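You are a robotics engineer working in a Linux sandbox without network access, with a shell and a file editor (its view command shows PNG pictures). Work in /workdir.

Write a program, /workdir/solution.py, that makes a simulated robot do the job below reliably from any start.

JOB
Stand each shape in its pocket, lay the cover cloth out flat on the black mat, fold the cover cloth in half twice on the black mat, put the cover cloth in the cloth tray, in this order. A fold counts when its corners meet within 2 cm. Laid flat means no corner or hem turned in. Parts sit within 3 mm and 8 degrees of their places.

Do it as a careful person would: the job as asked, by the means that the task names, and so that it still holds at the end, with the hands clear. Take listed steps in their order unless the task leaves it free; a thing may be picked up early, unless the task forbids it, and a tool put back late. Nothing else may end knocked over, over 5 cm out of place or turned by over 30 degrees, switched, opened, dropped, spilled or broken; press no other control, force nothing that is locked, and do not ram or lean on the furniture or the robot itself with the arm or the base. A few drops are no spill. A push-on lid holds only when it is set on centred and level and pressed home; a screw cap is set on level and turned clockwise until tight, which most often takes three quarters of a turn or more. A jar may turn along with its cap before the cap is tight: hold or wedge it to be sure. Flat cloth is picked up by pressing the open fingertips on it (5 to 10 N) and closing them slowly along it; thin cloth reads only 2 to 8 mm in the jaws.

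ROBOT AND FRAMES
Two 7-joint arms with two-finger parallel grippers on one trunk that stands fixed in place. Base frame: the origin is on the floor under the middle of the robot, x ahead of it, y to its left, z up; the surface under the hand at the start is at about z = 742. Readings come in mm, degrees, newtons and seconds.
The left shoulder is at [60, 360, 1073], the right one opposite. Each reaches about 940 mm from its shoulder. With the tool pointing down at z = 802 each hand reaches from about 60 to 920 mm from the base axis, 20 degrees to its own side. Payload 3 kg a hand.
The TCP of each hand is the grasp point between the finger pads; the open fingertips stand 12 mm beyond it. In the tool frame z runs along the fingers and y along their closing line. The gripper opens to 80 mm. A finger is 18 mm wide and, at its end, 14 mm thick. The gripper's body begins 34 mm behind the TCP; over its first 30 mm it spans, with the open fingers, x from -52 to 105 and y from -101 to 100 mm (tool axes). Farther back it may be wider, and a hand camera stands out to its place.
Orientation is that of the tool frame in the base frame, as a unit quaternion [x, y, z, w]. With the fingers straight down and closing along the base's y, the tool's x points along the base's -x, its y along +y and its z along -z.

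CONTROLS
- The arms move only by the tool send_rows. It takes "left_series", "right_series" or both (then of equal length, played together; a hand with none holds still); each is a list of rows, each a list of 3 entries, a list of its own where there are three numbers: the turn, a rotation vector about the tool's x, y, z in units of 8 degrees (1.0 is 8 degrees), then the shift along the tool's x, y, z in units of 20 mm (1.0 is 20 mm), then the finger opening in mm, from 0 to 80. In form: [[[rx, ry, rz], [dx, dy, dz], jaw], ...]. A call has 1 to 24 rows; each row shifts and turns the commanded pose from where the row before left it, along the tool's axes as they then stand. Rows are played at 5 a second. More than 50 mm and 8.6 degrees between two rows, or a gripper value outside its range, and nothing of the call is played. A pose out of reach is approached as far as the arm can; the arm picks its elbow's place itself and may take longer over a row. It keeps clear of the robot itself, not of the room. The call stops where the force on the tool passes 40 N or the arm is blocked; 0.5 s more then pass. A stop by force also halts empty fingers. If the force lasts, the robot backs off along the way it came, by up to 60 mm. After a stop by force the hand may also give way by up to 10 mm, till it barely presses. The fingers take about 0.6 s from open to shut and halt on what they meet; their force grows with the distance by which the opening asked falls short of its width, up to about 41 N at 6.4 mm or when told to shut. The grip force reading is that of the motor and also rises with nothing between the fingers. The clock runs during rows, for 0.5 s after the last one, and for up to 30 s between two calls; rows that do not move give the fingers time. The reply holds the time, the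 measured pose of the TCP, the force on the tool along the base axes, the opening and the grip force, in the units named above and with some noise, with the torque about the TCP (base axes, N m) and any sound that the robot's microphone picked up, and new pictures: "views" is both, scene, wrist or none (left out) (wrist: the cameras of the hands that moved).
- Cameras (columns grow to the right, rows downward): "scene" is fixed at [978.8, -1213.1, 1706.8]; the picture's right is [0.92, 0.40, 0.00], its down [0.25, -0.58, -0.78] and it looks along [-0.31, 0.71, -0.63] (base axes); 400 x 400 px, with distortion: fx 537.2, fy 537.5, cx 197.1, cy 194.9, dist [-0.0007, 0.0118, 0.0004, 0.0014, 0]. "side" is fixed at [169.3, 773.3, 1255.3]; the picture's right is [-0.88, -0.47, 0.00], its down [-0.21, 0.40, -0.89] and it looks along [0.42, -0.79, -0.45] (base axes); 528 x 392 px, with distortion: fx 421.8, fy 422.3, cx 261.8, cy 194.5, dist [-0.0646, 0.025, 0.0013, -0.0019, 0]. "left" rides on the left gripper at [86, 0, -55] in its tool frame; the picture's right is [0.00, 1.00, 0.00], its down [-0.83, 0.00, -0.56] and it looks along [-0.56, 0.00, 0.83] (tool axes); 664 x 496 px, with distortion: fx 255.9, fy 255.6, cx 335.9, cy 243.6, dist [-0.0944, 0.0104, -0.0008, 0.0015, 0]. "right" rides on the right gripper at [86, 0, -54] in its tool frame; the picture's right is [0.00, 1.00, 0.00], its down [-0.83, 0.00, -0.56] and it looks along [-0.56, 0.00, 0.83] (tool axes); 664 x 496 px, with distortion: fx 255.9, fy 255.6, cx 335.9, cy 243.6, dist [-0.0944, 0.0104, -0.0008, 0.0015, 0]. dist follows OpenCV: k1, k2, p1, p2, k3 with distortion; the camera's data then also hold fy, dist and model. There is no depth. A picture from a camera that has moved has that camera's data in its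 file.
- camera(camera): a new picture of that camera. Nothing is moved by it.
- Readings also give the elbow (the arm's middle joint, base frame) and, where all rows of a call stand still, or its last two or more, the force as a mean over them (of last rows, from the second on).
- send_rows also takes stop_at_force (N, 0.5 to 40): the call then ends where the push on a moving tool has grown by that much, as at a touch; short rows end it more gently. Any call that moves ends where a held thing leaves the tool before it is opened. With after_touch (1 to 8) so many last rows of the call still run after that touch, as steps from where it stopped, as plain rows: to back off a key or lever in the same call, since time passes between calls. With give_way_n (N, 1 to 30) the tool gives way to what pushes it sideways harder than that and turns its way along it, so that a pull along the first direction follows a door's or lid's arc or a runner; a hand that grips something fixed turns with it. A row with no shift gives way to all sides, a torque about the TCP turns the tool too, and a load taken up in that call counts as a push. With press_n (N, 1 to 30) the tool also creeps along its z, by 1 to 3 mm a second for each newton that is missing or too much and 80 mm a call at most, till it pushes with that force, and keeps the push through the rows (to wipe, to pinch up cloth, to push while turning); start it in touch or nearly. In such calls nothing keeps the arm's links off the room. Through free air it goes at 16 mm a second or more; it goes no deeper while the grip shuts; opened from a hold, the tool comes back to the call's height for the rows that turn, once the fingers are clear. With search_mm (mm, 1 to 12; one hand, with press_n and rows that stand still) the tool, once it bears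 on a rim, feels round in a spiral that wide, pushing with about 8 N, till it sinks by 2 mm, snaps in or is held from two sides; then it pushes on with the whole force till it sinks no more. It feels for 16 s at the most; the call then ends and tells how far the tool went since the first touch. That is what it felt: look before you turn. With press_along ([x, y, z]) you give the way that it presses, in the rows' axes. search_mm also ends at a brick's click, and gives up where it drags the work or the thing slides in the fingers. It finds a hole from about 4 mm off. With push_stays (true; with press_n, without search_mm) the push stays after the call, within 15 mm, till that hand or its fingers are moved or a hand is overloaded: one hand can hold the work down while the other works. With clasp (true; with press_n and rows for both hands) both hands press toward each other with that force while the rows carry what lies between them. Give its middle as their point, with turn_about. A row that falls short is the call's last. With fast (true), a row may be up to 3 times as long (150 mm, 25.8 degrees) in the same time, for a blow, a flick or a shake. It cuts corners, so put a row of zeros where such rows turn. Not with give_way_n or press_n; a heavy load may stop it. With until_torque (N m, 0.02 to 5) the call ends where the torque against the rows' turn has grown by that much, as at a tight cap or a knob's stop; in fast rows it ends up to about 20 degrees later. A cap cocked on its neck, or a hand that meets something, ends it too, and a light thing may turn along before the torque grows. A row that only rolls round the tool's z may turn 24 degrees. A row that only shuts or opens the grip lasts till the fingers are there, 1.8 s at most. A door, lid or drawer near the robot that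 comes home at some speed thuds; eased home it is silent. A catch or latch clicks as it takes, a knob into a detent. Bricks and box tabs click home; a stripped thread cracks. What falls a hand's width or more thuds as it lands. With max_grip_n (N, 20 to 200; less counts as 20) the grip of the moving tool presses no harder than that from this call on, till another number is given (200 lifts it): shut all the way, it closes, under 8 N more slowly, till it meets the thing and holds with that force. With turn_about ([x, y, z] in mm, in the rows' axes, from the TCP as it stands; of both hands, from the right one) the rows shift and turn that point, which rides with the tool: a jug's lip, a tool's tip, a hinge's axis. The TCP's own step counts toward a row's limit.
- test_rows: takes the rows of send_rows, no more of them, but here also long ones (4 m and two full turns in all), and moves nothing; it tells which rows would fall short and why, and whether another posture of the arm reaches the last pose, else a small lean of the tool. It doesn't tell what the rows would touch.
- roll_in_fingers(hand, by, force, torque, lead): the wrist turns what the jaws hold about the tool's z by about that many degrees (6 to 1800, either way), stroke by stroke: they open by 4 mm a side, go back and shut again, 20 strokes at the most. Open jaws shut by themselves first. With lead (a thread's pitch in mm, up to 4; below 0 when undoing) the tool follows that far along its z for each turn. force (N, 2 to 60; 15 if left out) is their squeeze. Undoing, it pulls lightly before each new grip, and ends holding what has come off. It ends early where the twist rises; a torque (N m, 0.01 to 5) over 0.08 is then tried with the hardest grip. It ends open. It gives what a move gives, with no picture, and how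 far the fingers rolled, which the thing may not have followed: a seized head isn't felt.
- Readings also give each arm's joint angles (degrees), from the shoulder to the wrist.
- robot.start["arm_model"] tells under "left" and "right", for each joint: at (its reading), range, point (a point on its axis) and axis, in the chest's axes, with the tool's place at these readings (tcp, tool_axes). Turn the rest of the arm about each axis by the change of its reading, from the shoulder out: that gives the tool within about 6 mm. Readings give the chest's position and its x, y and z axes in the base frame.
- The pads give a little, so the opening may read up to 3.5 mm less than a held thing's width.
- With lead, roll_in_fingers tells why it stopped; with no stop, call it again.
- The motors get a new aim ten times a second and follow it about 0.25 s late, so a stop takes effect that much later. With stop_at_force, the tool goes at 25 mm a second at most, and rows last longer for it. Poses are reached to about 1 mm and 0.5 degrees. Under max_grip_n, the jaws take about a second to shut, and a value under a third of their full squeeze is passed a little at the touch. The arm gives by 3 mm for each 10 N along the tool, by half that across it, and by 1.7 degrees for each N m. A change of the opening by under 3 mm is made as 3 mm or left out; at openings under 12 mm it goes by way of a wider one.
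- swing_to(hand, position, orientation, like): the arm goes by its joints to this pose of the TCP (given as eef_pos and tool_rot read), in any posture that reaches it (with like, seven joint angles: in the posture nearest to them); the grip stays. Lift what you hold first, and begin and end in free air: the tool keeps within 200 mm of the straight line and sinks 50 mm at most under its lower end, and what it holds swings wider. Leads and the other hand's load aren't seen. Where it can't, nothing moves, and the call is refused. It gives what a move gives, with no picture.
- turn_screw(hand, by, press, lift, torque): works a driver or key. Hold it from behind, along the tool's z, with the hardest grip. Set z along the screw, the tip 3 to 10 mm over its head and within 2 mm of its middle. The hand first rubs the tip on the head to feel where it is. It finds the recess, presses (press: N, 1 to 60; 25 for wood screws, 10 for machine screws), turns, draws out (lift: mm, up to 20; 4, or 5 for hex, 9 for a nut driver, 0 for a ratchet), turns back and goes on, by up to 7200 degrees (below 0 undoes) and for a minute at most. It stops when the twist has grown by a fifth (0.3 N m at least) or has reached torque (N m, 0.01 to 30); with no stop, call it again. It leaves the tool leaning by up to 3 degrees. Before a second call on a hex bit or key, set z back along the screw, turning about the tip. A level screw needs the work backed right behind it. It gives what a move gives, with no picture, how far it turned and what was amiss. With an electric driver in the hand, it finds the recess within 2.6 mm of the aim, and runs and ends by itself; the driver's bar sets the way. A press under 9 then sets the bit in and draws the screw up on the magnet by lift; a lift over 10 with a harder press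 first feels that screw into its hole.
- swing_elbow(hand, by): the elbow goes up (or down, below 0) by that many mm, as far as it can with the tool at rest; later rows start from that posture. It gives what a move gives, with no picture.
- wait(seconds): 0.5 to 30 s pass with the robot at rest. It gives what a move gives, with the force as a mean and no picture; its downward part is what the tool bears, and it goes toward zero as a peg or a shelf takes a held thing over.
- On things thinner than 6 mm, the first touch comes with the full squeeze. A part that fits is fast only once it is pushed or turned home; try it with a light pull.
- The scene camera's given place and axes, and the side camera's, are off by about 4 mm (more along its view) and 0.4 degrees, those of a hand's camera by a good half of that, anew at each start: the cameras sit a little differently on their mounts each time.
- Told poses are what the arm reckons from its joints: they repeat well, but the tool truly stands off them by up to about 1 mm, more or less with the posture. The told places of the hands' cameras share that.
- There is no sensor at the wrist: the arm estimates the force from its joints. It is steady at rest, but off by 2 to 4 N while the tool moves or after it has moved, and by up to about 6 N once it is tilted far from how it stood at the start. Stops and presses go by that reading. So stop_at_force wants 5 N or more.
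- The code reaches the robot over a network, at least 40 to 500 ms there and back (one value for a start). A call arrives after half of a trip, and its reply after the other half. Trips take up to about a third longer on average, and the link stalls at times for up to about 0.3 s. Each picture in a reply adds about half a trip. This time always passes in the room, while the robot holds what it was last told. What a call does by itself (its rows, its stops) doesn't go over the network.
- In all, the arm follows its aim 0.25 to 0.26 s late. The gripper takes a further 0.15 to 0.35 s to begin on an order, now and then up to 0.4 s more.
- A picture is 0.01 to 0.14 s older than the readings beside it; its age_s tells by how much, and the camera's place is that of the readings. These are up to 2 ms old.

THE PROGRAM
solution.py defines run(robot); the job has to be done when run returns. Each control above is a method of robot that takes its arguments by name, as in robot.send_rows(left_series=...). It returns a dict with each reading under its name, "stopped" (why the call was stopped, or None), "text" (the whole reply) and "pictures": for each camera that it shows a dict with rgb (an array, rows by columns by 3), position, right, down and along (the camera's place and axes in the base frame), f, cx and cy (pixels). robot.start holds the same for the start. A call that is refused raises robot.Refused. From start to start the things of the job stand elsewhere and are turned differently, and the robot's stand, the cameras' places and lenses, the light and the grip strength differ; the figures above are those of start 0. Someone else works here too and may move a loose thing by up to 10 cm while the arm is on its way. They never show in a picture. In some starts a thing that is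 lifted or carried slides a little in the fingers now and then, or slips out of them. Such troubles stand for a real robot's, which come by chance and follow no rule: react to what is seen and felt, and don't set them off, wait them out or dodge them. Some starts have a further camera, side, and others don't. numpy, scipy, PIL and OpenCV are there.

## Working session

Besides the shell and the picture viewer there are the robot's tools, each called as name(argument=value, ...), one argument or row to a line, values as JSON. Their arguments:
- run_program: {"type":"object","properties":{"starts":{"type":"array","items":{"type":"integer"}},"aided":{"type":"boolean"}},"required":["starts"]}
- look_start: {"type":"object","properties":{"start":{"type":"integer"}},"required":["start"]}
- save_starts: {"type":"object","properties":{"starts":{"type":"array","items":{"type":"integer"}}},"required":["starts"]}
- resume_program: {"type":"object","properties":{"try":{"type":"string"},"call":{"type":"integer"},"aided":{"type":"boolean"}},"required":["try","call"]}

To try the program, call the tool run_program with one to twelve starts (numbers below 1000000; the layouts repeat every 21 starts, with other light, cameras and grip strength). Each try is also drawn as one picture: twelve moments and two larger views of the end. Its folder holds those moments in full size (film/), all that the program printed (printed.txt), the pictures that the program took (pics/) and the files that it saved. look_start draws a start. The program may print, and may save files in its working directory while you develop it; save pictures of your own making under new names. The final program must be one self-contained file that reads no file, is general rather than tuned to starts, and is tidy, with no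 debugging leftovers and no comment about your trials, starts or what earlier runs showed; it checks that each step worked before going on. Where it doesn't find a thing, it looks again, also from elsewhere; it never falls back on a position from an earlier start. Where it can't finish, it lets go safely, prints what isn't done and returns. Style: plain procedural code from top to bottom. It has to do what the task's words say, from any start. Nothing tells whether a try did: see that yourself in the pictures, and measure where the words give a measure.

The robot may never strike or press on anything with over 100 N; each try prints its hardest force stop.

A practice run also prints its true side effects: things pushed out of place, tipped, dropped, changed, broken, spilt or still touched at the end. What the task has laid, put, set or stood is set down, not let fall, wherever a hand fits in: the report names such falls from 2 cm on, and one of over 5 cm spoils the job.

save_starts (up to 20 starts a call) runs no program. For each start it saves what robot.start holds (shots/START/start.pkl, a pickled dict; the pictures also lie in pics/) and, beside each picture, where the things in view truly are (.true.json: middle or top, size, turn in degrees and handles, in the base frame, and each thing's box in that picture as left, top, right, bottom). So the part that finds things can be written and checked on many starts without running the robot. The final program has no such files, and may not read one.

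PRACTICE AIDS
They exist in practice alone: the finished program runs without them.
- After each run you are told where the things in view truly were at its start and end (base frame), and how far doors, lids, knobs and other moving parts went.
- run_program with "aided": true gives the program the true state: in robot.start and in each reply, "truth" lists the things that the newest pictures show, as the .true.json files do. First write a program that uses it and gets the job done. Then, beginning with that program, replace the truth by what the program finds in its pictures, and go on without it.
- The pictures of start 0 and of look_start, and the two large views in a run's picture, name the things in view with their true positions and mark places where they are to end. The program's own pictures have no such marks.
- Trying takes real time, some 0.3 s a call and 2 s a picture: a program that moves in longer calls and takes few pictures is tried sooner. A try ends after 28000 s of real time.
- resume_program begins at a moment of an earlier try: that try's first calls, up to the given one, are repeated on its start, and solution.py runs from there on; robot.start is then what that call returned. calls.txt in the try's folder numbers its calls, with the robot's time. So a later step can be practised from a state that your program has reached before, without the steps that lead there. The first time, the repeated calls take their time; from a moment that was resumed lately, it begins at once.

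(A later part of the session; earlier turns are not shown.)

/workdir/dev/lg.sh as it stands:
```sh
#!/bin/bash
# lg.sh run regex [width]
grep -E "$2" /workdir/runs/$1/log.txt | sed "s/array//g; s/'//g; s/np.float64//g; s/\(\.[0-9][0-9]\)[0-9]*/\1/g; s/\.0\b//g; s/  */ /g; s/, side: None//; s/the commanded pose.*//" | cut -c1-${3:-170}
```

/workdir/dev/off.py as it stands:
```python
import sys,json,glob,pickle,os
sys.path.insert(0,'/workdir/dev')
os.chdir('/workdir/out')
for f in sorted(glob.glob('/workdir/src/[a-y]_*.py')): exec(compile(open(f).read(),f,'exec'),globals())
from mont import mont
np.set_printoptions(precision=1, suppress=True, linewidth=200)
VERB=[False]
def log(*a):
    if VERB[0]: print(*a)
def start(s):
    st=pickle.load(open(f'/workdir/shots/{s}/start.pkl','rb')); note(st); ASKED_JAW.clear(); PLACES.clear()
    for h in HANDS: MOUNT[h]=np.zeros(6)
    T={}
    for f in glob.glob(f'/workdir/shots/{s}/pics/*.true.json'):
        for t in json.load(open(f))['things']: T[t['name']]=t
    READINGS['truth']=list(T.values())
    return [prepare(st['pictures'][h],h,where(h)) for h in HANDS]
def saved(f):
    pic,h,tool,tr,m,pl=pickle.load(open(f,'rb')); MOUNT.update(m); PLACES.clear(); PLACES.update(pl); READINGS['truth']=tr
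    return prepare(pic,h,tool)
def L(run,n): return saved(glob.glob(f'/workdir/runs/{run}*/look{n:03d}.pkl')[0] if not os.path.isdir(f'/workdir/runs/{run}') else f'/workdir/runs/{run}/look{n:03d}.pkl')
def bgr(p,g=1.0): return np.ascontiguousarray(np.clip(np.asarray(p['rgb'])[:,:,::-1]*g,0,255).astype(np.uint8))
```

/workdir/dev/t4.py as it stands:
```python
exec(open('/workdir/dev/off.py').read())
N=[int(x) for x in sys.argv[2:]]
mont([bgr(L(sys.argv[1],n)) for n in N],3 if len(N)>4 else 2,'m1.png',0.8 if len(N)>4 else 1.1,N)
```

```bash
cd /workdir && dev/lg.sh 032_start26 '#(15[2-9]|16[0-7]|18[7-9]|19[0-2]) ' 210 | sed 's/err \[[^]]*\]//; s/ q \[[^]]*\]//'; dev/lg.sh 032_start26 '40 N' 250; python3 dev/t4.py 032_start26 151 162
```

```text
 253.1 324 #152 mv l [438, 347, 815, 9, 20, 3, 52]  F [-0.8, -0.5, 1.3] w 52.2 0 
 255.9 327 #153 mv l [438, 347, 759, 9, 20, 3, 52]  F [-1.6, -0.6, 1.4] w 52.2 0.1 
 257.7 328 #154 jaw l [0] [438.6, 346.7, 762.2] F [-2.9, 0.9, 8.7] w 27 30.2 
 258.8 330 #155 stopped: stopped in row 2 (left hand): the held thing left the tool; 
 258.8 330 #155 mv l [450, 343, 850, -70, -19, 54, 0]  F [-0.4, 0.2, 0.2] w 0 26.6 stopped in row 2 (left hand): the held thing left the tool
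 262.9 334 #156 mv l [450, 343, 850, -70, -19, 54, 0]  F [1, 1.3, 1.3] w 0 27 
 264 335 #157 mv l [450, 343, 803, -70, -19, 54, 0]  F [1.1, -0.5, 2.6] w 0 27.2 
 265.7 337 #158 stopped: stopped in row 6 (left hand): the force on the tool changed by as much as was asked; 
 265.7 337 #158 mv l [450, 343, 765, -70, -19, 54, 0]  F [-0.9, 1.5, 4.9] w 0 27.3 stopped in row 6 (left hand): the force on the tool changed by 
 267 338 #159 jaw l [8, 8] [449.9, 342.9, 786.7] F [-0.6, 0.3, 2] w 7.9 0.1 
 268 339 #160 mv l [450, 343, 850, -70, -20, 54, 8]  F [-0.1, 0.8, 2.1] w 7.9 0.1 
 270.8 341 #161 mv l [450, 343, 850, -70, 0, 0, 8]  F [0.4, 0.4, -0.1] w 7.9 0 
 270.8 342 #162 CLOSE triangle {place: ([458.2, 352.3, 369.6]), misfit: 0.47, foot: 740, side: 270, seated: False} [[451.6, 356.1, 748], -81, 90, [723, 773]]
 270.8 342 #162 RAISE triangle 0 -20 [11.1 4.8 -inf -inf 9.9 3.7 11.4 5.2 18.1 4.1]
 274.8 346 #163 mv l [443, 350, 850, 10, 20, 3, 52]  F [-0.1, -0.7, 1.5] w 52.2 0.1 
 274.8 347 #164 CLOSE triangle {place: ([458.1, 352.6, 188.7]), misfit: 0.54, foot: 740, side: 270, seated: False} [[451.6, 356.1, 748], -81, 90, [723, 773]]
 275.9 349 #165 mv l [443, 350, 815, 9, 20, 3, 52]  F [-1.5, 0.4, 0.4] w 52.2 0 
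 278.7 351 #166 mv l [443, 350, 759, 9, 20, 3, 52]  F [-0.8, -0.5, 1.6] w 52.2 0.1 
 280.1 352 #167 jaw l [0] [443.2, 350.3, 759.1] F [-0.1, 0.1, 0.8] w 0 17.3 
 280.1 352 #167 TROUBLE the fingers closed on nothing
 312.9 395 #187 mv l [497, 376, 815, -45, 14, -14, 52]  F [-0.6, 0.4, 0.6] w 51.8 0.1 stops so far: 1, the hardest at 40 N 
 315.7 398 #188 mv l [497, 376, 759, -45, 14, -14, 52]  F [0, 1, 0.2] w 51.8 0 stops so far: 1, the hardest at 40 N 
 317.4 399 #189 jaw l [0] [497.3, 374.5, 763] F [-1.9, 1.7, 9.2] w 26.3 32.8 stops so far: 1, the hardest at 40 N
 318.5 401 #190 stopped: stopped in row 3 (left hand): the held thing left the tool; 
 318.5 401 #190 mv l [465, 328, 850, -70, -19, 54, 0]  F [-0.7, 0.3, 0] w 0 27 stops so far: 1, the hardest at 40 Nstopped in row 3 (left 
 321.9 403 #191 mv l [465, 328, 850, -70, -19, 54, 0]  F [0.2, 0.4, 2.2] w 0 27.6 stops so far: 1, the hardest at 40 N 
 322.9 404 #192 mv l [465, 328, 803, -70, -19, 54, 0]  F [0.3, 1.3, 3.1] w 0 27.5 stops so far: 1, the hardest at 40 N 
 296.6 376 #176 jaw l [0] [497, 375.4, 761.7] F [-2.4, 0.1, 8.3] w 28.1 34.1 stopped in row 1 (left hand): the force on the tool passed its limit at 40 N (the readings are from after the stop); 
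 297.8 378 #177 mv l [465, 328, 850, -70, -19, 54, 0] err [ 32.1 47.8 -13.5 24.5 33.8 -67.2] F [-0.4, -0.1, 0.1] w 0 26.2 q [116, -18, -122, 156, 14, 2, -69] stops so far: 1, the hardest at 40 Nstopped in row 2 (left hand): the held thing left the to
 301.2 382 #178 mv l [465, 328, 850, -70, -19, 54, 0] err [ 0.6 0.3 0.2 0.1 -0.2 -0.2] F [-0.4, 2.1, 1.7] w 0 25.8 q [149, -38, -126, 126, -59, 97, -8] stops so far: 1, the hardest at 40 N 
 302.1 383 #179 mv l [465, 328, 803, -70, -19, 54, 0] err [-0.6 -0.4 -0.4 -0.1 0.2 0.3] F [0, 0.5, 2.4] w 0 25.7 q [149, -48, -126, 124, -66, 99, -2] stops so far: 1, the hardest at 40 N 
 304.3 385 #180 mv l [465, 328, 765, -70, -19, 54, 0] err [ 0.1 0.4 0.6 -0.3 -0. -0.1] F [-1.1, 0.6, 3.3] w 0 26.3 q [149, -55, -127, 122, -71, 100, 0] stops so far: 1, the hardest at 40 N 
 305.5 386 #181 jaw l [8, 8] [465.1, 328, 765.6] F [-1, 0.7, 3.2] w 7.9 0 stops so far: 1, the hardest at 40 N
 306.4 387 #182 mv l [465, 328, 850, -70, -19, 53, 8] err [-0.4 0.4 -0.7 0.1 0. -0.2] F [0.3, 2.2, 1.4] w 7.9 0 q [142, -46, -118, 126, -64, 104, -4] stops so far: 1, the hardest at 40 N 
 309.2 389 #183 mv l [465, 328, 850, -70, 0, 0, 8] err [ 0.5 -0.4 -0.1 0.3 0.2 0.1] F [-0.2, 0.7, 1] w 7.9 0 q [92, -53, -97, 148, -74, 56, -16] stops so far: 1, the hardest at 40 N 
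 312 393 #185 mv l [497, 376, 850, -45, 14, -14, 52] err [-0.1 0.1 -0.2 0.1 -0.4 -0. ] F [0.6, -0.7, 0.2] w 51.8 0.1 q [81, -60, -104, 148, -84, 38, -1] stops so far: 1, the hardest at 40 N 
 312.9 395 #187 mv l [497, 376, 815, -45, 14, -14, 52] err [ 0.6 0.1 -0.3 -0.2 0.2 0.1] F [-0.6, 0.4, 0.6] w 51.8 0.1 q [86, -61, -111, 146, -91, 35, 2] stops so far: 1, the hardest at 40 N 
 315.7 398 #188 mv l [497, 376, 759, -45, 14, -14, 52] err [-0.9 -0.5 0. -0. -0.1 -0.2] F [0, 1, 0.2] w 51.8 0 q [91, -66, -120, 142, -100, 33, 6] stops so far: 1, the hardest at 40 N 
 317.4 399 #189 jaw l [0] [497.3, 374.5, 763] F [-1.9, 1.7, 9.2] w 26.3 32.8 stops so far: 1, the hardest at 40 N
 318.5 401 #190 mv l [465, 328, 850, -70, -19, 54, 0] err [ 31.9 47.8 -6.7 25.3 33.3 -67.5] F [-0.7, 0.3, 0] w 0 27 q [82, -59, -106, 148, -84, 36, 0] stops so far: 1, the hardest at 40 Nstopped in row 3 (left hand): the held thing left the tool; 
 321.9 403 #191 mv l [465, 328, 850, -70, -19, 54, 0] err [ 0.1 -0.7 0.2 0. -0.2 0.2] F [0.2, 0.4, 2.2] w 0 27.6 q [143, -45, -119, 126, -64, 104, -4] stops so far: 1, the hardest at 40 N 
 322.9 404 #192 mv l [465, 328, 803, -70, -19, 54, 0] err [-0.1 0.4 -0.4 -0.1 0.3 -0. ] F [0.3, 1.3, 3.1] w 0 27.5 q [146, -51, -124, 124, -68, 102, -1] stops so far: 1, the hardest at 40 N 
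 325 406 #193 mv l [465, 328, 765, -70, -19, 54, 0] err [ 0. -0.8 0.4 0.4 -0.1 -0.2] F [0.3, 1.2, 2.3] w 0 27.3 q [149, -55, -127, 122, -71, 101, 1] stops so far: 1, the hardest at 40 N 
 326.4 407 #194 jaw l [8, 8] [465, 326.9, 765.5] F [0.4, 1.3, 2.3] w 7.9 0 stops so far: 1, the hardest at 40 N
 327.4 408 #195 mv l [465, 327, 850, -70, -20, 53, 8] err [ 0.6 0.7 -0.2 -0.3 0.2 -0. ] F [0.3, 1.9, 0.9] w 7.9 0.1 q [143, -45, -118, 126, -64, 103, -4] stops so far: 1, the hardest at 40 N 
 330.1 410 #196 mv l [465, 328, 850, -70, 0, 0, 8] err [ 0.1 -0.9 0.1 -0. -0.4 0.3] F [-1, 0.5, 0.4] w 7.9 0 q [93, -52, -97, 148, -73, 56, -17] stops so far: 1, the hardest at 40 N 
 332.9 415 #198 mv l [498, 376, 850, -44, 14, -14, 52] err [-0.5 0.4 -0.1 0.3 0.1 -0.4] F [-0.3, 0.1, 0.1] w 52.6 0.1 q [81, -58, -105, 149, -84, 36, 0] stops so far: 1, the hardest at 40 N 
 333.8 417 #200 mv l [499, 375, 815, -44, 14, -14, 52] err [ 0.2 -0.5 -0.5 0.1 -0. 0.3] F [-0.2, 0.9, 1.3] w 52.6 0.1 q [86, -60, -111, 146, -91, 34, 4] stops so far: 1, the hardest at 40 N 
 336.6 420 #201 mv l [499, 375, 759, -44, 14, -14, 52] err [ 0.5 -0.2 0.7 -0.2 0.4 -0.2] F [-1.1, 0.7, 2] w 52.6 0 q [92, -66, -120, 142, -101, 32, 8] stops so far: 1, the hardest at 40 N 
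 338.3 422 #202 jaw l [0] [499, 374.5, 762.8] F [-1.6, 0.2, 9] w 26.3 34.5 stops so far: 1, the hardest at 40 N
 339.4 423 #203 mv l [465, 328, 850, -70, -19, 54, 0] err [ 34. 47.4 -5.1 25.4 33.2 -66.3] F [-0.7, -0.8, -0.1] w 0 26.8 q [83, -58, -105, 148, -84, 36, 1] stops so far: 1, the hardest at 40 Nstopped in row 3 (left hand): the held thing left the tool
 342.8 426 #204 mv l [465, 328, 850, -70, -19, 54, 0] err [ 0.2 -0.6 0.5 0. -0.2 -0.1] F [-0.3, 0.4, 3.5] w 0 27 q [143, -44, -119, 126, -63, 103, -5] stops so far: 1, the hardest at 40 N 
 343.8 428 #205 mv l [465, 328, 803, -70, -19, 54, 0] err [ 0. 0.4 -0.1 0. -0.2 -0. ] F [0.5, 1.4, 2.4] w 0 26.8 q [147, -50, -124, 124, -67, 102, -2] stops so far: 1, the hardest at 40 N 
 345.9 430 #206 mv l [465, 328, 765, -70, -19, 54, 0] err [ 0.3 -0.7 0. 0.4 0.3 -0. ] F [0.7, 1.9, 2.3] w 0 27 q [149, -55, -128, 122, -71, 100, 1] stops so far: 1, the hardest at 40 N 
 347.3 432 #207 jaw l [8, 8] [465.3, 327, 765] F [0.8, 1.9, 2.2] w 7.9 0.2 stops so far: 1, the hardest at 40 N
 348.2 433 #208 mv l [465, 327, 850, -70, -19, 54, 8] err [ 0.6 0. -0.3 -0.5 0.3 0. ] F [0.1, 0.1, 1.3] w 7.9 0 q [143, -44, -119, 126, -64, 103, -4] stops so far: 1, the hardest at 40 N 
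 351 435 #209 mv l [465, 328, 850, -70, 0, 0, 8] err [-0.4 0.1 0.4 0.2 -0. 0.2] F [0, -0.6, 0.9] w 7.9 0.1 q [92, -52, -97, 149, -73, 54, -17] stops so far: 1, the hardest at 40 N 
 354.2 439 #211 mv l [524, 348, 850, -27, 18, -9, 52] err [-0.5 -0.1 -0.2 -0. -0.3 -0.1] F [-2.1, 0.2, 1] w 52.2 0.1 q [91, -54, -106, 145, -91, 34, 29] stops so far: 1, the hardest at 40 N 
 355.1 441 #213 mv l [524, 348, 815, -27, 18, -9, 52] err [ 0.7 -0. -0.4 -0.2 0.4 -0. ] F [-2.3, 0.7, 0.9] w 52.2 0 q [96, -57, -113, 143, -99, 33, 34] stops so far: 1, the hardest at 40 N 
 357.9 444 #214 mv l [524, 348, 759, -27, 18, -9, 52] err [-0.4 0.4 0.1 -0. -0. 0.2] F [-0.2, -0.6, 1.5] w 52.2 0.1 q [101, -63, -120, 139, -109, 33, 38] stops so far: 1, the hardest at 40 N 
 359.8 446 #215 jaw l [0] [524.1, 347.4, 762.5] F [0.5, 0.5, 11.4] w 26.6 34.2 stops so far: 1, the hardest at 40 N
 360.9 448 #216 mv l [465, 328, 850, -70, -19, 54, 0] err [ 59. 20.2 -6.9 43. 37. -62.5] F [-0.9, -0.4, 0] w 0 27.4 q [92, -54, -107, 145, -92, 34, 30] stops so far: 1, the hardest at 40 Nstopped in row 3 (left hand): the held thing left the tool; 
 364.5 452 #217 mv l [465, 328, 850, -70, -19, 54, 0] err [-0.1 -0.4 0.5 -0.1 -0.1 0.1] F [-0.5, 1.4, 1.9] w 0 27.2 q [143, -45, -118, 126, -64, 103, -4] stops so far: 1, the hardest at 40 N 
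 365.4 453 #218 mv l [465, 328, 803, -70, -19, 54, 0] err [ 0.2 0. -0.9 -0.1 0. 0.2] F [0.6, 1.1, 1] w 0 26.8 q [147, -51, -124, 124, -68, 102, -1] stops so far: 1, the hardest at 40 N 
 367.6 456 #219 mv l [465, 328, 765, -70, -19, 54, 0] err [ 0.1 -0.1 1.1 0.1 0.3 -0.2] F [0.6, 1.6, 3.3] w 0 27.1 q [149, -55, -127, 122, -71, 100, 1] stops so far: 1, the hardest at 40 N 
 369 457 #220 jaw l [8, 8] [465.2, 327.7, 765.7] F [0.4, 0.7, 2.1] w 7.9 0 stops so far: 1, the hardest at 40 N
 369.9 458 #221 mv l [465, 328, 850, -70, -19, 53, 8] err [ 0.7 0. -0.5 -0. 0.2 -0.2] F [1.2, -1, 1.7] w 7.9 0.1 q [142, -45, -118, 126, -64, 103, -4] stops so far: 1, the hardest at 40 N 
 372.7 461 #222 mv l [465, 328, 850, -70, 0, 0, 8] err [-0.7 0. 0.6 0.4 -0.5 -0.2] F [0, 0.1, 0.2] w 7.9 0.1 q [92, -53, -97, 148, -73, 56, -17] stops so far: 1, the hardest at 40 N 
 376 466 #224 mv l [524, 347, 850, -27, 18, -9, 52] err [ 0.6 -0.7 0.2 -0.1 0.2 -0.2] F [-0.3, -0.2, 2.1] w 52.6 0.1 q [91, -55, -106, 145, -92, 35, 30] stops so far: 1, the hardest at 40 N 
 376.9 468 #226 mv l [524, 348, 815, -27, 18, -9, 52] err [-0.2 0.2 -0.2 -0.3 -0.1 0.2] F [0.1, -0.8, 1.2] w 52.6 0.1 q [95, -58, -112, 143, -99, 34, 34] stops so far: 1, the hardest at 40 N 
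 379.7 471 #227 mv l [524, 348, 759, -27, 18, -9, 52] err [ 0.4 -0.3 -0.5 0.1 0. 0.1] F [-0.3, -0.2, 0.7] w 52.6 0.1 q [100, -64, -120, 139, -110, 34, 39] stops so far: 1, the hardest at 40 N 
 381.4 473 #228 jaw l [0] [525, 346.8, 762.4] F [-1, 0.2, 8.9] w 27 33.5 stops so far: 1, the hardest at 40 N
 382.6 475 #229 mv l [465, 328, 850, -70, -19, 54, 0] err [ 60. 20. -15.6 43.5 37.5 -62.2] F [-0.8, 0.3, -0.4] w 0 24.9 q [93, -56, -109, 144, -95, 35, 32] stops so far: 1, the hardest at 40 Nstopped in row 2 (left hand): the held thing left the tool
 386.1 478 #230 mv l [465, 328, 850, -70, -19, 54, 0] err [ 0.2 0. 0.2 -0.2 0.2 0.2] F [1.3, 0, 1.8] w 0 25.2 q [143, -45, -118, 126, -64, 104, -4] stops so far: 1, the hardest at 40 N 
 387.1 479 #231 mv l [465, 328, 803, -70, -19, 54, 0] err [-0.4 -0.8 0. -0.1 0.1 0.2] F [1.1, 0.8, 2.7] w 0 25.1 q [146, -51, -123, 124, -68, 102, -1] stops so far: 1, the hardest at 40 N 
 389.3 482 #232 mv l [465, 328, 765, -70, -19, 54, 0] err [ 0.4 0. 0.6 0.3 -0.5 -0.5] F [0.3, 0.5, 2.7] w 0 24.8 q [148, -56, -127, 122, -71, 101, 0] stops so far: 1, the hardest at 40 N 
 390.9 483 #233 jaw l [8, 8] [465.4, 327.7, 765.7] F [0.2, 0.6, 2.7] w 7.9 0.1 stops so far: 1, the hardest at 40 N
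 392.1 484 #234 mv l [465, 328, 850, -70, -20, 53, 8] err [-0.4 -0.4 -0.3 0. 0. 0. ] F [0.1, 0.6, 2.4] w 7.9 0.1 q [142, -45, -118, 126, -64, 104, -4] stops so far: 1, the hardest at 40 N 
 394.8 488 #235 mv l [465, 328, 850, -70, 0, 0, 8] err [ 0.4 -0.4 0.5 -0.2 0.3 0.1] F [0.2, -0.2, 1.7] w 7.9 0 q [92, -53, -97, 149, -74, 56, -17] stops so far: 1, the hardest at 40 N 
 398 491 #237 mv l [525, 348, 850, -26, 18, -9, 52] err [ 0.2 1. -0.4 -0.2 -0.2 -0.2] F [-2.1, -0.2, 1.3] w 52.6 0.1 q [90, -57, -105, 145, -92, 36, 29] stops so far: 1, the hardest at 40 N 
 398.9 493 #239 mv l [526, 348, 815, -27, 18, -9, 52] err [-0.1 -0.4 0. -0.1 0. 0.1] F [-1.7, 1.4, 0.9] w 52.6 0 q [94, -60, -111, 143, -100, 36, 33] stops so far: 1, the hardest at 40 N 
 401.7 496 #240 mv l [526, 348, 759, -27, 18, -9, 52] err [-0. -0.2 -0.1 -0.1 0. 0.1] F [-1.2, 0.4, 1] w 52.6 0.1 q [100, -65, -119, 139, -110, 36, 38] stops so far: 1, the hardest at 40 N 
 403.4 498 #241 jaw l [0] [525.7, 347.5, 762.7] F [0.4, 0, 9.1] w 26.6 34.8 stops so far: 1, the hardest at 40 N
 404.6 499 #242 mv l [465, 328, 850, -70, -19, 54, 0] err [ 59.7 21.4 -5.4 42.6 36.5 -61.3] F [-0.7, -0.1, 0.3] w 0 23.5 q [92, -56, -106, 145, -93, 38, 30] stops so far: 1, the hardest at 40 Nstopped in row 3 (left hand): the held thing left the too
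 407.9 502 #243 mv l [465, 328, 850, -70, -19, 54, 0] err [ 0. -0.6 0.3 -0.1 0.2 -0. ] F [1.6, 0.5, 2.6] w 0 24 q [142, -46, -118, 126, -64, 104, -4] stops so far: 1, the hardest at 40 N 
 408.9 504 #244 mv l [465, 328, 803, -70, -19, 54, 0] err [-0.1 -0.3 -0.5 0.1 -0.1 0.1] F [-0.1, 1.3, 3.1] w 0 24 q [146, -52, -123, 124, -68, 103, -1] stops so far: 1, the hardest at 40 N 
 411.1 506 #245 mv l [465, 328, 765, -70, -19, 54, 0] err [-0.2 0. 0.2 0.1 -0.1 0. ] F [0, 0.3, 2.5] w 0 23.9 q [148, -56, -127, 122, -71, 101, 1] stops so far: 1, the hardest at 40 N 
 412.4 507 #246 jaw l [8, 8] [464.8, 327.7, 765.2] F [-0.1, 0.3, 2.6] w 7.9 0 stops so far: 1, the hardest at 40 N
 413.6 509 #247 mv l [465, 328, 850, -70, -20, 54, 8] err [ 0.7 1. -0.6 -0. 0.1 -0.3] F [-0.1, 1.2, 3.1] w 7.9 0.1 q [141, -46, -117, 126, -65, 105, -4] stops so far: 1, the hardest at 40 N 
 416.3 512 #248 mv l [465, 328, 850, -70, 0, 0, 8] err [-0.8 -0.2 0.8 -0. 0. 0.3] F [-0.7, 0.7, -0.4] w 7.9 0.1 q [92, -55, -97, 148, -75, 58, -16] stops so far: 1, the hardest at 40 N 
 419.3 515 #250 mv l [536, 355, 850, -31, 17, -10, 52] err [ 0.3 -0.2 -0.6 0. -0.1 -0.3] F [-0.7, 0.2, 0.3] w 52.2 0 q [90, -60, -105, 143, -90, 39, 22] stops so far: 1, the hardest at 40 N 
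 420.2 518 #252 mv l [536, 355, 815, -31, 17, -10, 52] err [-0.2 0.2 -0.3 0.2 0.3 0.2] F [-0.8, 0.3, 1] w 52.2 0.1 q [94, -62, -111, 141, -97, 37, 25] stops so far: 1, the hardest at 40 N 
 423 521 #253 mv l [536, 355, 759, -31, 17, -10, 52] err [ 0.2 0.2 1.2 -0.2 -0.1 0.2] F [-1.4, 0.7, 0.9] w 52.2 0.1 q [99, -67, -119, 137, -106, 36, 28] stops so far: 1, the hardest at 40 N 
 424.9 523 #254 jaw l [0] [536.2, 354.3, 763.2] F [-0.8, 1, 10.4] w 25.9 34.6 stops so far: 1, the hardest at 40 N
 425.9 524 #255 mv l [465, 328, 850, -70, -19, 54, 0] err [ 71.1 27. -15.3 38.7 36.3 -63.5] F [0.3, 0.6, 0.1] w 0 24.7 q [92, -60, -108, 142, -92, 38, 23] stops so far: 1, the hardest at 40 Nstopped in row 2 (left hand): the held thing left the tool;
< truncated lines 96-401 >
... 0. -0. 0.2] F [-0.5, 0.1, 0.7] w 46.4 0 q [105, -83, -95, 124, -87, 82, -38] stops so far: 3, the hardest at 40 N 
1203.2 1534 #807 mv l [584, 334, 850, -117, 0, 0, 54] err [ 0. -0. -0.8 -0.3 -0.1 0.1] F [0.8, 1.1, 0.2] w 53.6 0.2 q [105, -83, -95, 126, -87, 82, -67] stops so far: 3, the hardest at 40 N 
1205.7 1537 #809 mv l [593, 341, 850, -87, 0, 0, 47] err [ 0.2 0.2 0.3 -0. -0.1 -0.1] F [-0.4, -0.3, -0.2] w 46.4 0 q [106, -83, -95, 124, -87, 82, -38] stops so far: 3, the hardest at 40 N 
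1208 1541 #811 mv l [584, 334, 850, -118, 0, 0, 54] err [ 0.2 -0.8 -0.1 0.6 0.1 0.1] F [-0.6, 1.4, 1.2] w 53.6 0 q [105, -83, -95, 126, -87, 82, -67] stops so far: 3, the hardest at 40 N 
1210.7 1546 #813 mv l [593, 341, 850, -87, 0, 0, 47] err [-0.5 0.1 -0.3 -0.3 0. 0. ] F [0.2, 0, -0.6] w 46.4 0 q [106, -82, -95, 124, -86, 82, -39] stops so far: 3, the hardest at 40 N 
1213 1549 #815 mv l [584, 334, 850, -117, 0, 0, 54] err [0.5 0.3 0.5 0.2 0. 0. ] F [-0.2, 1.2, 0.2] w 53.6 0 q [105, -83, -95, 126, -87, 82, -67] stops so far: 3, the hardest at 40 N 
1215.6 1553 #817 mv l [593, 341, 850, -88, 0, 0, 47] err [-0.1 -0.2 0.2 0.1 -0.1 -0.1] F [-0.7, -0.3, -0.6] w 46.4 0 q [106, -83, -95, 124, -87, 82, -39] stops so far: 3, the hardest at 40 N 
1217.9 1557 #819 mv l [584, 334, 850, -117, 0, 0, 54] err [-0.2 0. -0.2 -0.4 -0.1 -0.1] F [1.5, 0, 1] w 53.6 0 q [105, -83, -95, 126, -87, 82, -68] stops so far: 3, the hardest at 40 N 
1220.6 1560 #821 mv l [593, 341, 850, -88, 0, 0, 47] err [ 0. -0.1 -0.3 0.2 0.1 0.1] F [-0.3, 0.3, 0.4] w 46.4 0.1 q [106, -83, -95, 124, -87, 82, -38] stops so far: 3, the hardest at 40 N 
1222.9 1564 #823 mv l [584, 335, 850, -117, 0, 0, 54] err [ 0.4 0.2 -0.2 0. 0.3 0. ] F [0.2, 0.4, 1.6] w 53.6 0 q [105, -83, -95, 126, -87, 82, -67] stops so far: 3, the hardest at 40 N 
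1225.6 1568 #825 mv l [593, 341, 850, -87, 0, 0, 47] err [-0.2 0. 0.1 -0.5 0.2 0. ] F [-0.6, 0.9, -0.4] w 46.4 0 q [105, -83, -95, 124, -87, 82, -39] stops so far: 3, the hardest at 40 N 
1227.9 1571 #827 mv l [584, 334, 850, -117, 0, 0, 54] err [ 0.7 -0.1 0.1 0.4 -0.2 -0.4] F [0.8, 0, 0.3] w 53.6 0.1 q [105, -83, -95, 126, -87, 82, -67] stops so far: 3, the hardest at 40 N 
1230.6 1575 #829 mv l [593, 341, 850, -88, 0, 0, 47] err [-0.6 -0.3 -0.1 -0. 0.1 0.4] F [1.1, -0.5, 0.9] w 46.4 0.1 q [106, -83, -95, 124, -87, 82, -39] stops so far: 3, the hardest at 40 N 
1232.9 1578 #831 mv l [584, 335, 850, -117, 0, 0, 54] err [-0.2 -0.3 0.1 -0.3 -0.2 0. ] F [0.1, 1.5, -0.8] w 53.6 0 q [105, -83, -95, 126, -87, 82, -67] stops so far: 3, the hardest at 40 N 
1235.7 1581 #833 mv l [593, 341, 850, -87, 0, 0, 47] err [ 0.4 0.4 0.7 0.2 -0.2 -0.1] F [-0.5, 0.4, -0.2] w 46.4 0.1 q [106, -83, -95, 124, -87, 82, -38] stops so far: 3, the hardest at 40 N 
1239.8 1586 #835 mv l [706, 285, 970, 0, 0, 0, 80] err [-0.7 0. 0.4 -0.2 0.2 -0.2] F [0.3, 1.4, -1.3] w 79.6 0 q [127, -73, -90, 97, -73, 88, 43] stops so far: 3, the hardest at 40 N 
1245.4 1592 #837 mv l [583, 335, 850, -117, 0, 0, 54] err [-0. -0.7 -0.4 -0. 0.2 0.4] F [0.4, -0.1, -0.6] w 53.6 0.1 q [105, -80, -96, 126, -86, 80, -66] stops so far: 3, the hardest at 40 N 
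1248.2 1595 #839 mv l [593, 341, 850, -87, 0, 0, 47] err [-0.1 0. 0.5 0.3 -0.2 -0.1] F [0.5, -0.1, -0.2] w 46.4 0.1 q [106, -80, -96, 124, -84, 79, -38] stops so far: 3, the hardest at 40 N 
1250.2 1598 #841 mv l [584, 335, 850, -118, 0, 0, 54] err [-0.3 0.2 -0.2 0. 0. -0.3] F [0.9, 1.1, 0.1] w 53.6 0.1 q [105, -80, -96, 126, -85, 79, -68] stops so far: 3, the hardest at 40 N 
1252.8 1601 #843 mv l [593, 341, 850, -88, 0, 0, 47] err [-0.4 -0.2 0. -0.1 0.3 0.2] F [-0.5, -0.4, 0.9] w 46.4 0.1 q [106, -79, -96, 124, -85, 79, -38] stops so far: 3, the hardest at 40 N 
1255.1 1605 #845 mv l [584, 334, 850, -118, 0, 0, 54] err [ 0.5 0.3 0.3 0. -0.2 0.1] F [-0.3, 0.1, -0.2] w 53.6 0.1 q [106, -80, -96, 126, -85, 80, -68] stops so far: 3, the hardest at 40 N 
1257.8 1608 #847 mv l [593, 341, 850, -87, 0, 0, 47] err [-0.4 -0.2 -0.2 -0. -0.3 -0.2] F [0, 0.2, -0.6] w 46.4 0.1 q [106, -79, -96, 124, -84, 79, -38] stops so far: 3, the hardest at 40 N 
1260.1 1611 #849 mv l [584, 334, 850, -118, 0, 0, 54] err [-0. -0.1 0.1 -0.1 0.3 0. ] F [-0.6, 0.2, -1] w 53.6 0.2 q [105, -80, -96, 126, -86, 80, -67] stops so far: 3, the hardest at 40 N 
1262.8 1615 #851 mv l [593, 341, 850, -88, 0, 0, 47] err [-0.4 0.1 0.1 -0.2 0.1 0.1] F [-0.6, 0.8, 0.6] w 46.4 0.1 q [106, -80, -96, 124, -85, 79, -39] stops so far: 3, the hardest at 40 N 
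1265.2 1618 #853 mv l [584, 335, 850, -117, 0, 0, 54] err [ 1.1 -0.2 0.1 -0. 0.1 0.1] F [0.1, 0.4, -0.1] w 53.6 0 q [105, -80, -96, 126, -85, 80, -67] stops so far: 3, the hardest at 40 N 
1267.9 1621 #855 mv l [593, 341, 850, -87, 0, 0, 47] err [-1.1 0.3 0. -0.1 0. -0.2] F [-0.8, 0.5, -0.1] w 46.4 0.2 q [106, -79, -96, 124, -84, 79, -38] stops so far: 3, the hardest at 40 N 
1270 1624 #857 mv l [584, 335, 850, -117, 0, 0, 54] err [ 0.7 -0.1 0.3 0.3 -0.1 -0.1] F [1.2, 0.7, -2.3] w 53.6 0 q [105, -80, -96, 126, -85, 80, -67] stops so far: 3, the hardest at 40 N 
1272.7 1627 #859 mv l [593, 341, 850, -87, 0, 0, 47] err [-0.2 -0.6 -0.1 0.2 -0.1 -0.1] F [-0.4, -0.5, -0.4] w 46.4 0.1 q [106, -80, -96, 124, -85, 79, -38] stops so far: 3, the hardest at 40 N 
1274.8 1630 #861 mv l [584, 334, 850, -117, 0, 0, 54] err [ 0.3 0.5 0.1 -0.2 0. 0.2] F [1, 0.5, -0.1] w 53.6 0 q [105, -80, -96, 126, -86, 80, -67] stops so far: 3, the hardest at 40 N 
1277.4 1634 #863 mv l [593, 341, 850, -87, 0, 0, 47] err [-0.1 0.4 -0.5 -0. -0. 0.2] F [0.1, -1.2, -0.9] w 46.4 0 q [106, -79, -96, 124, -85, 79, -38] stops so far: 3, the hardest at 40 N 
1279.7 1638 #865 mv l [584, 335, 850, -117, 0, 0, 54] err [ 0.1 -0.3 0. 0.2 -0.1 0.1] F [-0.4, 0.3, -0.4] w 53.6 0.2 q [105, -80, -96, 126, -85, 80, -67] stops so far: 3, the hardest at 40 N 
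1282.4 1642 #867 mv l [593, 341, 850, -87, 0, 0, 47] err [-0.5 -0. -0.2 -0.4 -0.1 -0.1] F [-0.2, 0.5, 0.1] w 46.4 0.1 q [106, -80, -96, 124, -84, 79, -38] stops so far: 3, the hardest at 40 N 
1284.7 1645 #869 mv l [584, 335, 850, -118, 0, 0, 54] err [ 0.5 0. 0.1 0.3 -0.1 -0.1] F [0.1, 1.2, 0.3] w 53.6 0 q [105, -80, -96, 126, -85, 80, -67] stops so far: 3, the hardest at 40 N 
1287.4 1649 #871 mv l [593, 341, 850, -87, 0, 0, 47] err [-0.1 0. 0. -0. 0.1 -0.2] F [-1.1, 0.8, -0.7] w 46.4 0.1 q [106, -80, -96, 124, -85, 79, -38] stops so far: 3, the hardest at 40 N 
1289.5 1653 #873 mv l [584, 334, 850, -117, 0, 0, 54] err [-0.2 -0.3 0.1 0.1 0.2 0.3] F [0.2, -0.1, -1.1] w 53.6 0.2 q [105, -80, -96, 126, -86, 80, -67] stops so far: 3, the hardest at 40 N 
1292 1657 #875 mv l [593, 341, 850, -88, 0, 0, 47] err [ 0.4 -0.3 0.5 -0.2 -0.2 -0.2] F [-1.3, -0.8, -0.6] w 46.4 0.1 q [106, -80, -96, 124, -85, 80, -39] stops so far: 3, the hardest at 40 N 
1295.9 1662 #877 mv l [706, 285, 970, 0, 0, 0, 80] err [-0.5 0. 0.2 -0.1 0. 0.3] F [0.1, -0.4, 0.4] w 79.6 0 q [127, -70, -92, 97, -71, 86, 43] stops so far: 3, the hardest at 40 N 
1301.4 1670 #879 mv l [583, 335, 850, -117, 0, 0, 54] err [ 0.4 -0.5 0.5 -0. 0.2 -0.4] F [0, 1, 0.3] w 53.6 0.1 q [105, -82, -95, 126, -86, 80, -66] stops so far: 3, the hardest at 40 N 
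1303.9 1674 #881 mv l [593, 341, 850, -88, 0, 0, 47] err [ 0.1 -0.1 0. 0.1 0.2 0.3] F [-0.9, 1.2, -0.9] w 46.4 0.1 q [106, -81, -96, 124, -86, 80, -38] stops so far: 3, the hardest at 40 N 
1306 1677 #883 mv l [584, 335, 850, -118, 0, 0, 54] err [-0.2 0.3 -0.1 -0. 0. 0. ] F [0.4, 1.7, 1.4] w 53.6 0.1 q [105, -81, -95, 126, -86, 81, -67] stops so far: 3, the hardest at 40 N 
1308.7 1681 #885 mv l [593, 341, 850, -87, 0, 0, 47] err [ 0.2 -0.2 -0.2 0. -0.2 -0. ] F [-0.3, 0.1, -0.9] w 46.4 0.1 q [106, -80, -96, 124, -85, 80, -38] stops so far: 3, the hardest at 40 N 
1311 1684 #887 mv l [584, 335, 850, -117, 0, 0, 54] err [-0.3 -0.2 0.2 -0.1 -0.1 0.1] F [-1, 0.7, -0.4] w 53.6 0.1 q [105, -82, -95, 126, -86, 81, -67] stops so far: 3, the hardest at 40 N 
1313.8 1688 #889 mv l [593, 341, 850, -88, 0, 0, 47] err [ 0.3 0.1 -0.4 -0. -0.2 -0. ] F [-1.7, -0.5, 0.2] w 46.4 0 q [106, -81, -96, 124, -85, 80, -39] stops so far: 3, the hardest at 40 N 
1316.2 1692 #891 mv l [584, 335, 850, -117, 0, 0, 54] err [-0.5 0.6 0.2 0.1 0.1 -0.4] F [0.4, 1.1, -1.2] w 53.6 0.1 q [105, -81, -95, 126, -86, 80, -67] stops so far: 3, the hardest at 40 N 
1318.9 1695 #893 mv l [593, 341, 850, -88, 0, 0, 47] err [ 0.1 -0.2 0.1 0.2 0.2 0.2] F [-0.6, -0.5, -0.2] w 46.4 0 q [106, -81, -96, 124, -86, 80, -39] stops so far: 3, the hardest at 40 N 
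1321 1698 #895 mv l [585, 334, 850, -117, 0, 0, 54] err [ 0.2 -0.5 0.4 0.1 0.1 -0.1] F [0.6, 1.4, 0] w 53.6 0 q [105, -81, -95, 126, -86, 80, -67] stops so far: 3, the hardest at 40 N 
1323.5 1702 #897 mv l [594, 341, 850, -87, 0, 0, 47] err [-0.4 0.2 -0.7 0.1 -0.4 -0.1] F [0.6, 0.4, -1.8] w 46.4 0 q [106, -81, -96, 124, -85, 80, -38] stops so far: 3, the hardest at 40 N 
1325.6 1705 #899 mv l [584, 335, 850, -117, 0, 0, 54] err [ 0.3 0.6 0.4 -0.4 0.4 0.1] F [1.5, -0.2, -0.1] w 53.6 0 q [105, -81, -95, 126, -86, 80, -68] stops so far: 3, the hardest at 40 N 
1328.1 1709 #901 mv l [593, 341, 850, -87, 0, 0, 47] err [-0.2 -0.4 -0.2 0.4 0.2 0.2] F [0.2, -0.5, 0.5] w 46.4 0.1 q [106, -80, -96, 124, -85, 80, -38] stops so far: 3, the hardest at 40 N 
1330.5 1713 #903 mv l [584, 334, 850, -117, 0, 0, 54] err [ 0.1 -0.4 -0.1 -0.4 -0.1 -0.1] F [0, 1, 0.2] w 53.6 0 q [105, -82, -95, 126, -86, 81, -68] stops so far: 3, the hardest at 40 N 
1333.3 1717 #905 mv l [593, 341, 850, -87, 0, 0, 47] err [ 0.3 -0.1 0.2 0.4 -0.2 -0.2] F [-0.4, 0.2, -0.4] w 46.4 0 q [106, -81, -96, 124, -85, 80, -38] stops so far: 3, the hardest at 40 N 
1335.6 1721 #907 mv l [584, 335, 850, -117, 0, 0, 54] err [-0.3 0.3 -0.5 -0.3 -0.2 0. ] F [0.6, 1.3, -0.1] w 53.6 0.1 q [105, -82, -95, 126, -86, 81, -68] stops so far: 3, the hardest at 40 N 
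1338.3 1724 #909 mv l [593, 341, 850, -87, 0, 0, 47] err [ 0.4 -0.4 0.3 0.2 0.3 0. ] F [1, 1.1, -0.2] w 46.4 0 q [106, -81, -96, 124, -86, 80, -38] stops so far: 3, the hardest at 40 N 
1340.6 1728 #911 mv l [584, 335, 850, -118, 0, 0, 54] err [-0.3 0.8 0.3 0.1 -0.2 0. ] F [0.5, 2, -1.1] w 53.6 0 q [105, -82, -95, 126, -86, 81, -68] stops so far: 3, the hardest at 40 N 
1343.4 1731 #913 mv l [593, 341, 850, -87, 0, 0, 47] err [ 0. -0.8 -0.4 0. -0. 0.2] F [0.1, -0.1, -1.1] w 46.4 0 q [106, -81, -96, 124, -86, 80, -38] stops so far: 3, the hardest at 40 N 
1345.5 1734 #915 mv l [584, 334, 850, -117, 0, 0, 54] err [-0.3 0.2 -0.3 -0.1 0. 0. ] F [0.5, 0.2, -0.6] w 53.6 0.1 q [105, -81, -95, 126, -86, 81, -67] stops so far: 3, the hardest at 40 N 
1348 1737 #917 mv l [593, 341, 850, -87, 0, 0, 47] err [ 0.4 0.1 0.5 0.2 -0.1 -0.1] F [-0.8, 0.5, 0] w 46.4 0.1 q [106, -80, -96, 124, -85, 80, -38] stops so far: 3, the hardest at 40 N 
1351.9 1741 #919 mv l [706, 285, 970, 0, 0, 0, 80] err [-0.1 -0.3 0.2 -0.1 0. 0.1] F [-1.1, 0.2, -0.3] w 79.6 0.1 q [127, -72, -91, 97, -72, 87, 43] stops so far: 3, the hardest at 40 N 
1354.5 1745 #921 mv l [520, 328, 970, 0, 0, 0, 80] err [-0.1 0. 0.1 -0.1 0.1 0.1] F [-0.4, -0.1, 0.1] w 79.6 0 q [95, -73, -79, 136, -70, 85, 52] stops so far: 3, the hardest at 40 N 
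1360.5 1752 #923 mv l [584, 335, 850, -118, 0, 0, 54] err [-0.5 -0.4 0. -0.3 0.2 -0.3] F [-0.3, 1.1, 0.1] w 53.6 0 q [105, -81, -96, 126, -86, 80, -68] stops so far: 3, the hardest at 40 N 
1363.5 1755 #925 mv l [593, 341, 850, -87, 0, 0, 47] err [ 0.3 0.5 -0.4 0.1 -0.2 -0. ] F [-0.4, 1.4, 0.2] w 46.4 0 q [106, -79, -96, 124, -84, 79, -38] stops so far: 3, the hardest at 40 N 
1365.8 1758 #927 mv l [584, 334, 850, -118, 0, 0, 54] err [-0.2 -0.9 0.2 0. -0.2 0. ] F [0.8, 1.3, -0.6] w 53.6 0.2 q [105, -80, -96, 126, -85, 80, -67] stops so far: 3, the hardest at 40 N 
1368.5 1761 #929 mv l [593, 341, 850, -87, 0, 0, 47] err [ 0.4 0.2 -0.3 -0.1 0.2 0.3] F [1.3, -0.6, 0.8] w 46.4 0.1 q [106, -79, -96, 124, -85, 79, -38] stops so far: 3, the hardest at 40 N 
1370.8 1764 #931 mv l [584, 334, 850, -117, 0, 0, 54] err [-0.1 0.1 -0.2 0.2 -0.1 -0.1] F [0.7, 0.4, -0.9] w 53.6 0 q [105, -80, -96, 126, -85, 79, -67] stops so far: 3, the hardest at 40 N 
1373.5 1768 #933 mv l [593, 341, 850, -87, 0, 0, 47] err [-0.1 -0.2 0.9 -0.3 0. -0.2] F [-1.1, 1.7, 0] w 46.4 0 q [106, -80, -96, 124, -84, 79, -38] stops so far: 3, the hardest at 40 N 
1375.9 1773 #935 mv l [584, 334, 850, -117, 0, 0, 54] err [ 0.2 -0.3 -0.1 0.3 -0.1 -0.1] F [0.1, 1, -0.9] w 53.6 0.1 q [105, -80, -96, 126, -85, 80, -67] stops so far: 3, the hardest at 40 N 
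1378.4 1777 #937 mv l [593, 341, 850, -89, 0, 0, 47] err [-0.3 0.4 -0.3 -0. 0. -0.2] F [-0.6, -0.1, -0.5] w 46.4 0 q [106, -79, -96, 124, -84, 79, -40] stops so far: 3, the hardest at 40 N 
1380.7 1782 #939 mv l [584, 334, 850, -117, 0, 0, 54] err [0.1 0. 0.5 0. 0.3 0. ] F [0.3, 0.7, 0.3] w 53.6 0.1 q [105, -80, -96, 126, -85, 80, -67] stops so far: 3, the hardest at 40 N 
1383.5 1787 #941 mv l [593, 341, 850, -88, 0, 0, 47] err [-0.2 0.2 0. -0.3 0.2 0.2] F [0.1, -0.2, 0.3] w 46.4 0.2 q [106, -79, -96, 124, -85, 79, -39] stops so far: 3, the hardest at 40 N 
1385.8 1792 #943 mv l [584, 334, 850, -118, 0, 0, 54] err [ 0.3 -0.4 -0.3 0. -0.1 -0.1] F [-0.3, 1.4, -0.3] w 53.6 0.1 q [105, -80, -96, 126, -85, 80, -67] stops so far: 3, the hardest at 40 N 
1388.3 1797 #945 mv l [593, 341, 850, -87, 0, 0, 47] err [-0.1 -0.1 -0.3 0.5 -0.2 -0.2] F [-1.4, -0.2, -0.8] w 46.4 0 q [106, -80, -96, 124, -84, 79, -38] stops so far: 3, the hardest at 40 N 
1390.5 1802 #947 mv l [584, 335, 850, -118, 0, 0, 54] err [ 0.4 0. 0.8 -0.2 -0.1 -0.1] F [1.4, 1.5, 0.2] w 53.6 0.2 q [105, -80, -96, 126, -85, 80, -68] stops so far: 3, the hardest at 40 N 
1393 1807 #949 mv l [593, 341, 850, -87, 0, 0, 47] err [-0.6 1. -0.5 -0.2 0.1 0.2] F [-0.1, 0.2, -0.5] w 46.4 0.1 q [106, -79, -96, 124, -85, 79, -39] stops so far: 3, the hardest at 40 N 
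1395.1 1812 #951 mv l [584, 334, 850, -118, 0, 0, 54] err [ 0.2 -0.6 0.2 -0.1 -0.1 0.1] F [0.9, 0.9, 0.2] w 53.6 0.1 q [106, -80, -96, 126, -85, 80, -68] stops so far: 3, the hardest at 40 N 
1397.7 1816 #953 mv l [593, 341, 850, -88, 0, 0, 47] err [ 0.3 0.4 -0.3 0.4 -0.1 -0.1] F [0.5, 1.1, -0.8] w 46.4 0.1 q [106, -79, -96, 124, -84, 79, -39] stops so far: 3, the hardest at 40 N 
1399.8 1820 #955 mv l [584, 334, 850, -117, 0, 0, 54] err [-0.8 -0.3 -0.4 -0.2 -0.2 0. ] F [0.3, 0.4, 0.4] w 53.6 0 q [105, -80, -96, 126, -85, 80, -67] stops so far: 3, the hardest at 40 N 
1402.5 1826 #957 mv l [593, 341, 850, -88, 0, 0, 47] err [ 0.1 0.5 0.1 -0. 0.3 -0.2] F [-0.5, 0.6, -0.6] w 46.4 0 q [106, -79, -96, 124, -85, 78, -39] stops so far: 3, the hardest at 40 N 
1404.8 1830 #959 mv l [584, 335, 850, -118, 0, 0, 54] err [ 0.3 0.1 0.5 0.1 -0.1 -0.1] F [-1, 0.8, 0.4] w 53.6 0.1 q [105, -80, -96, 126, -85, 80, -68] stops so far: 3, the hardest at 40 N 
1407.6 1835 #961 mv l [593, 341, 850, -88, 0, 0, 47] err [ 0.5 -0.6 0.3 -0.1 -0.1 -0.1] F [0.5, -0.1, -0.4] w 46.4 0 q [106, -80, -96, 124, -85, 79, -39] stops so far: 3, the hardest at 40 N 
```

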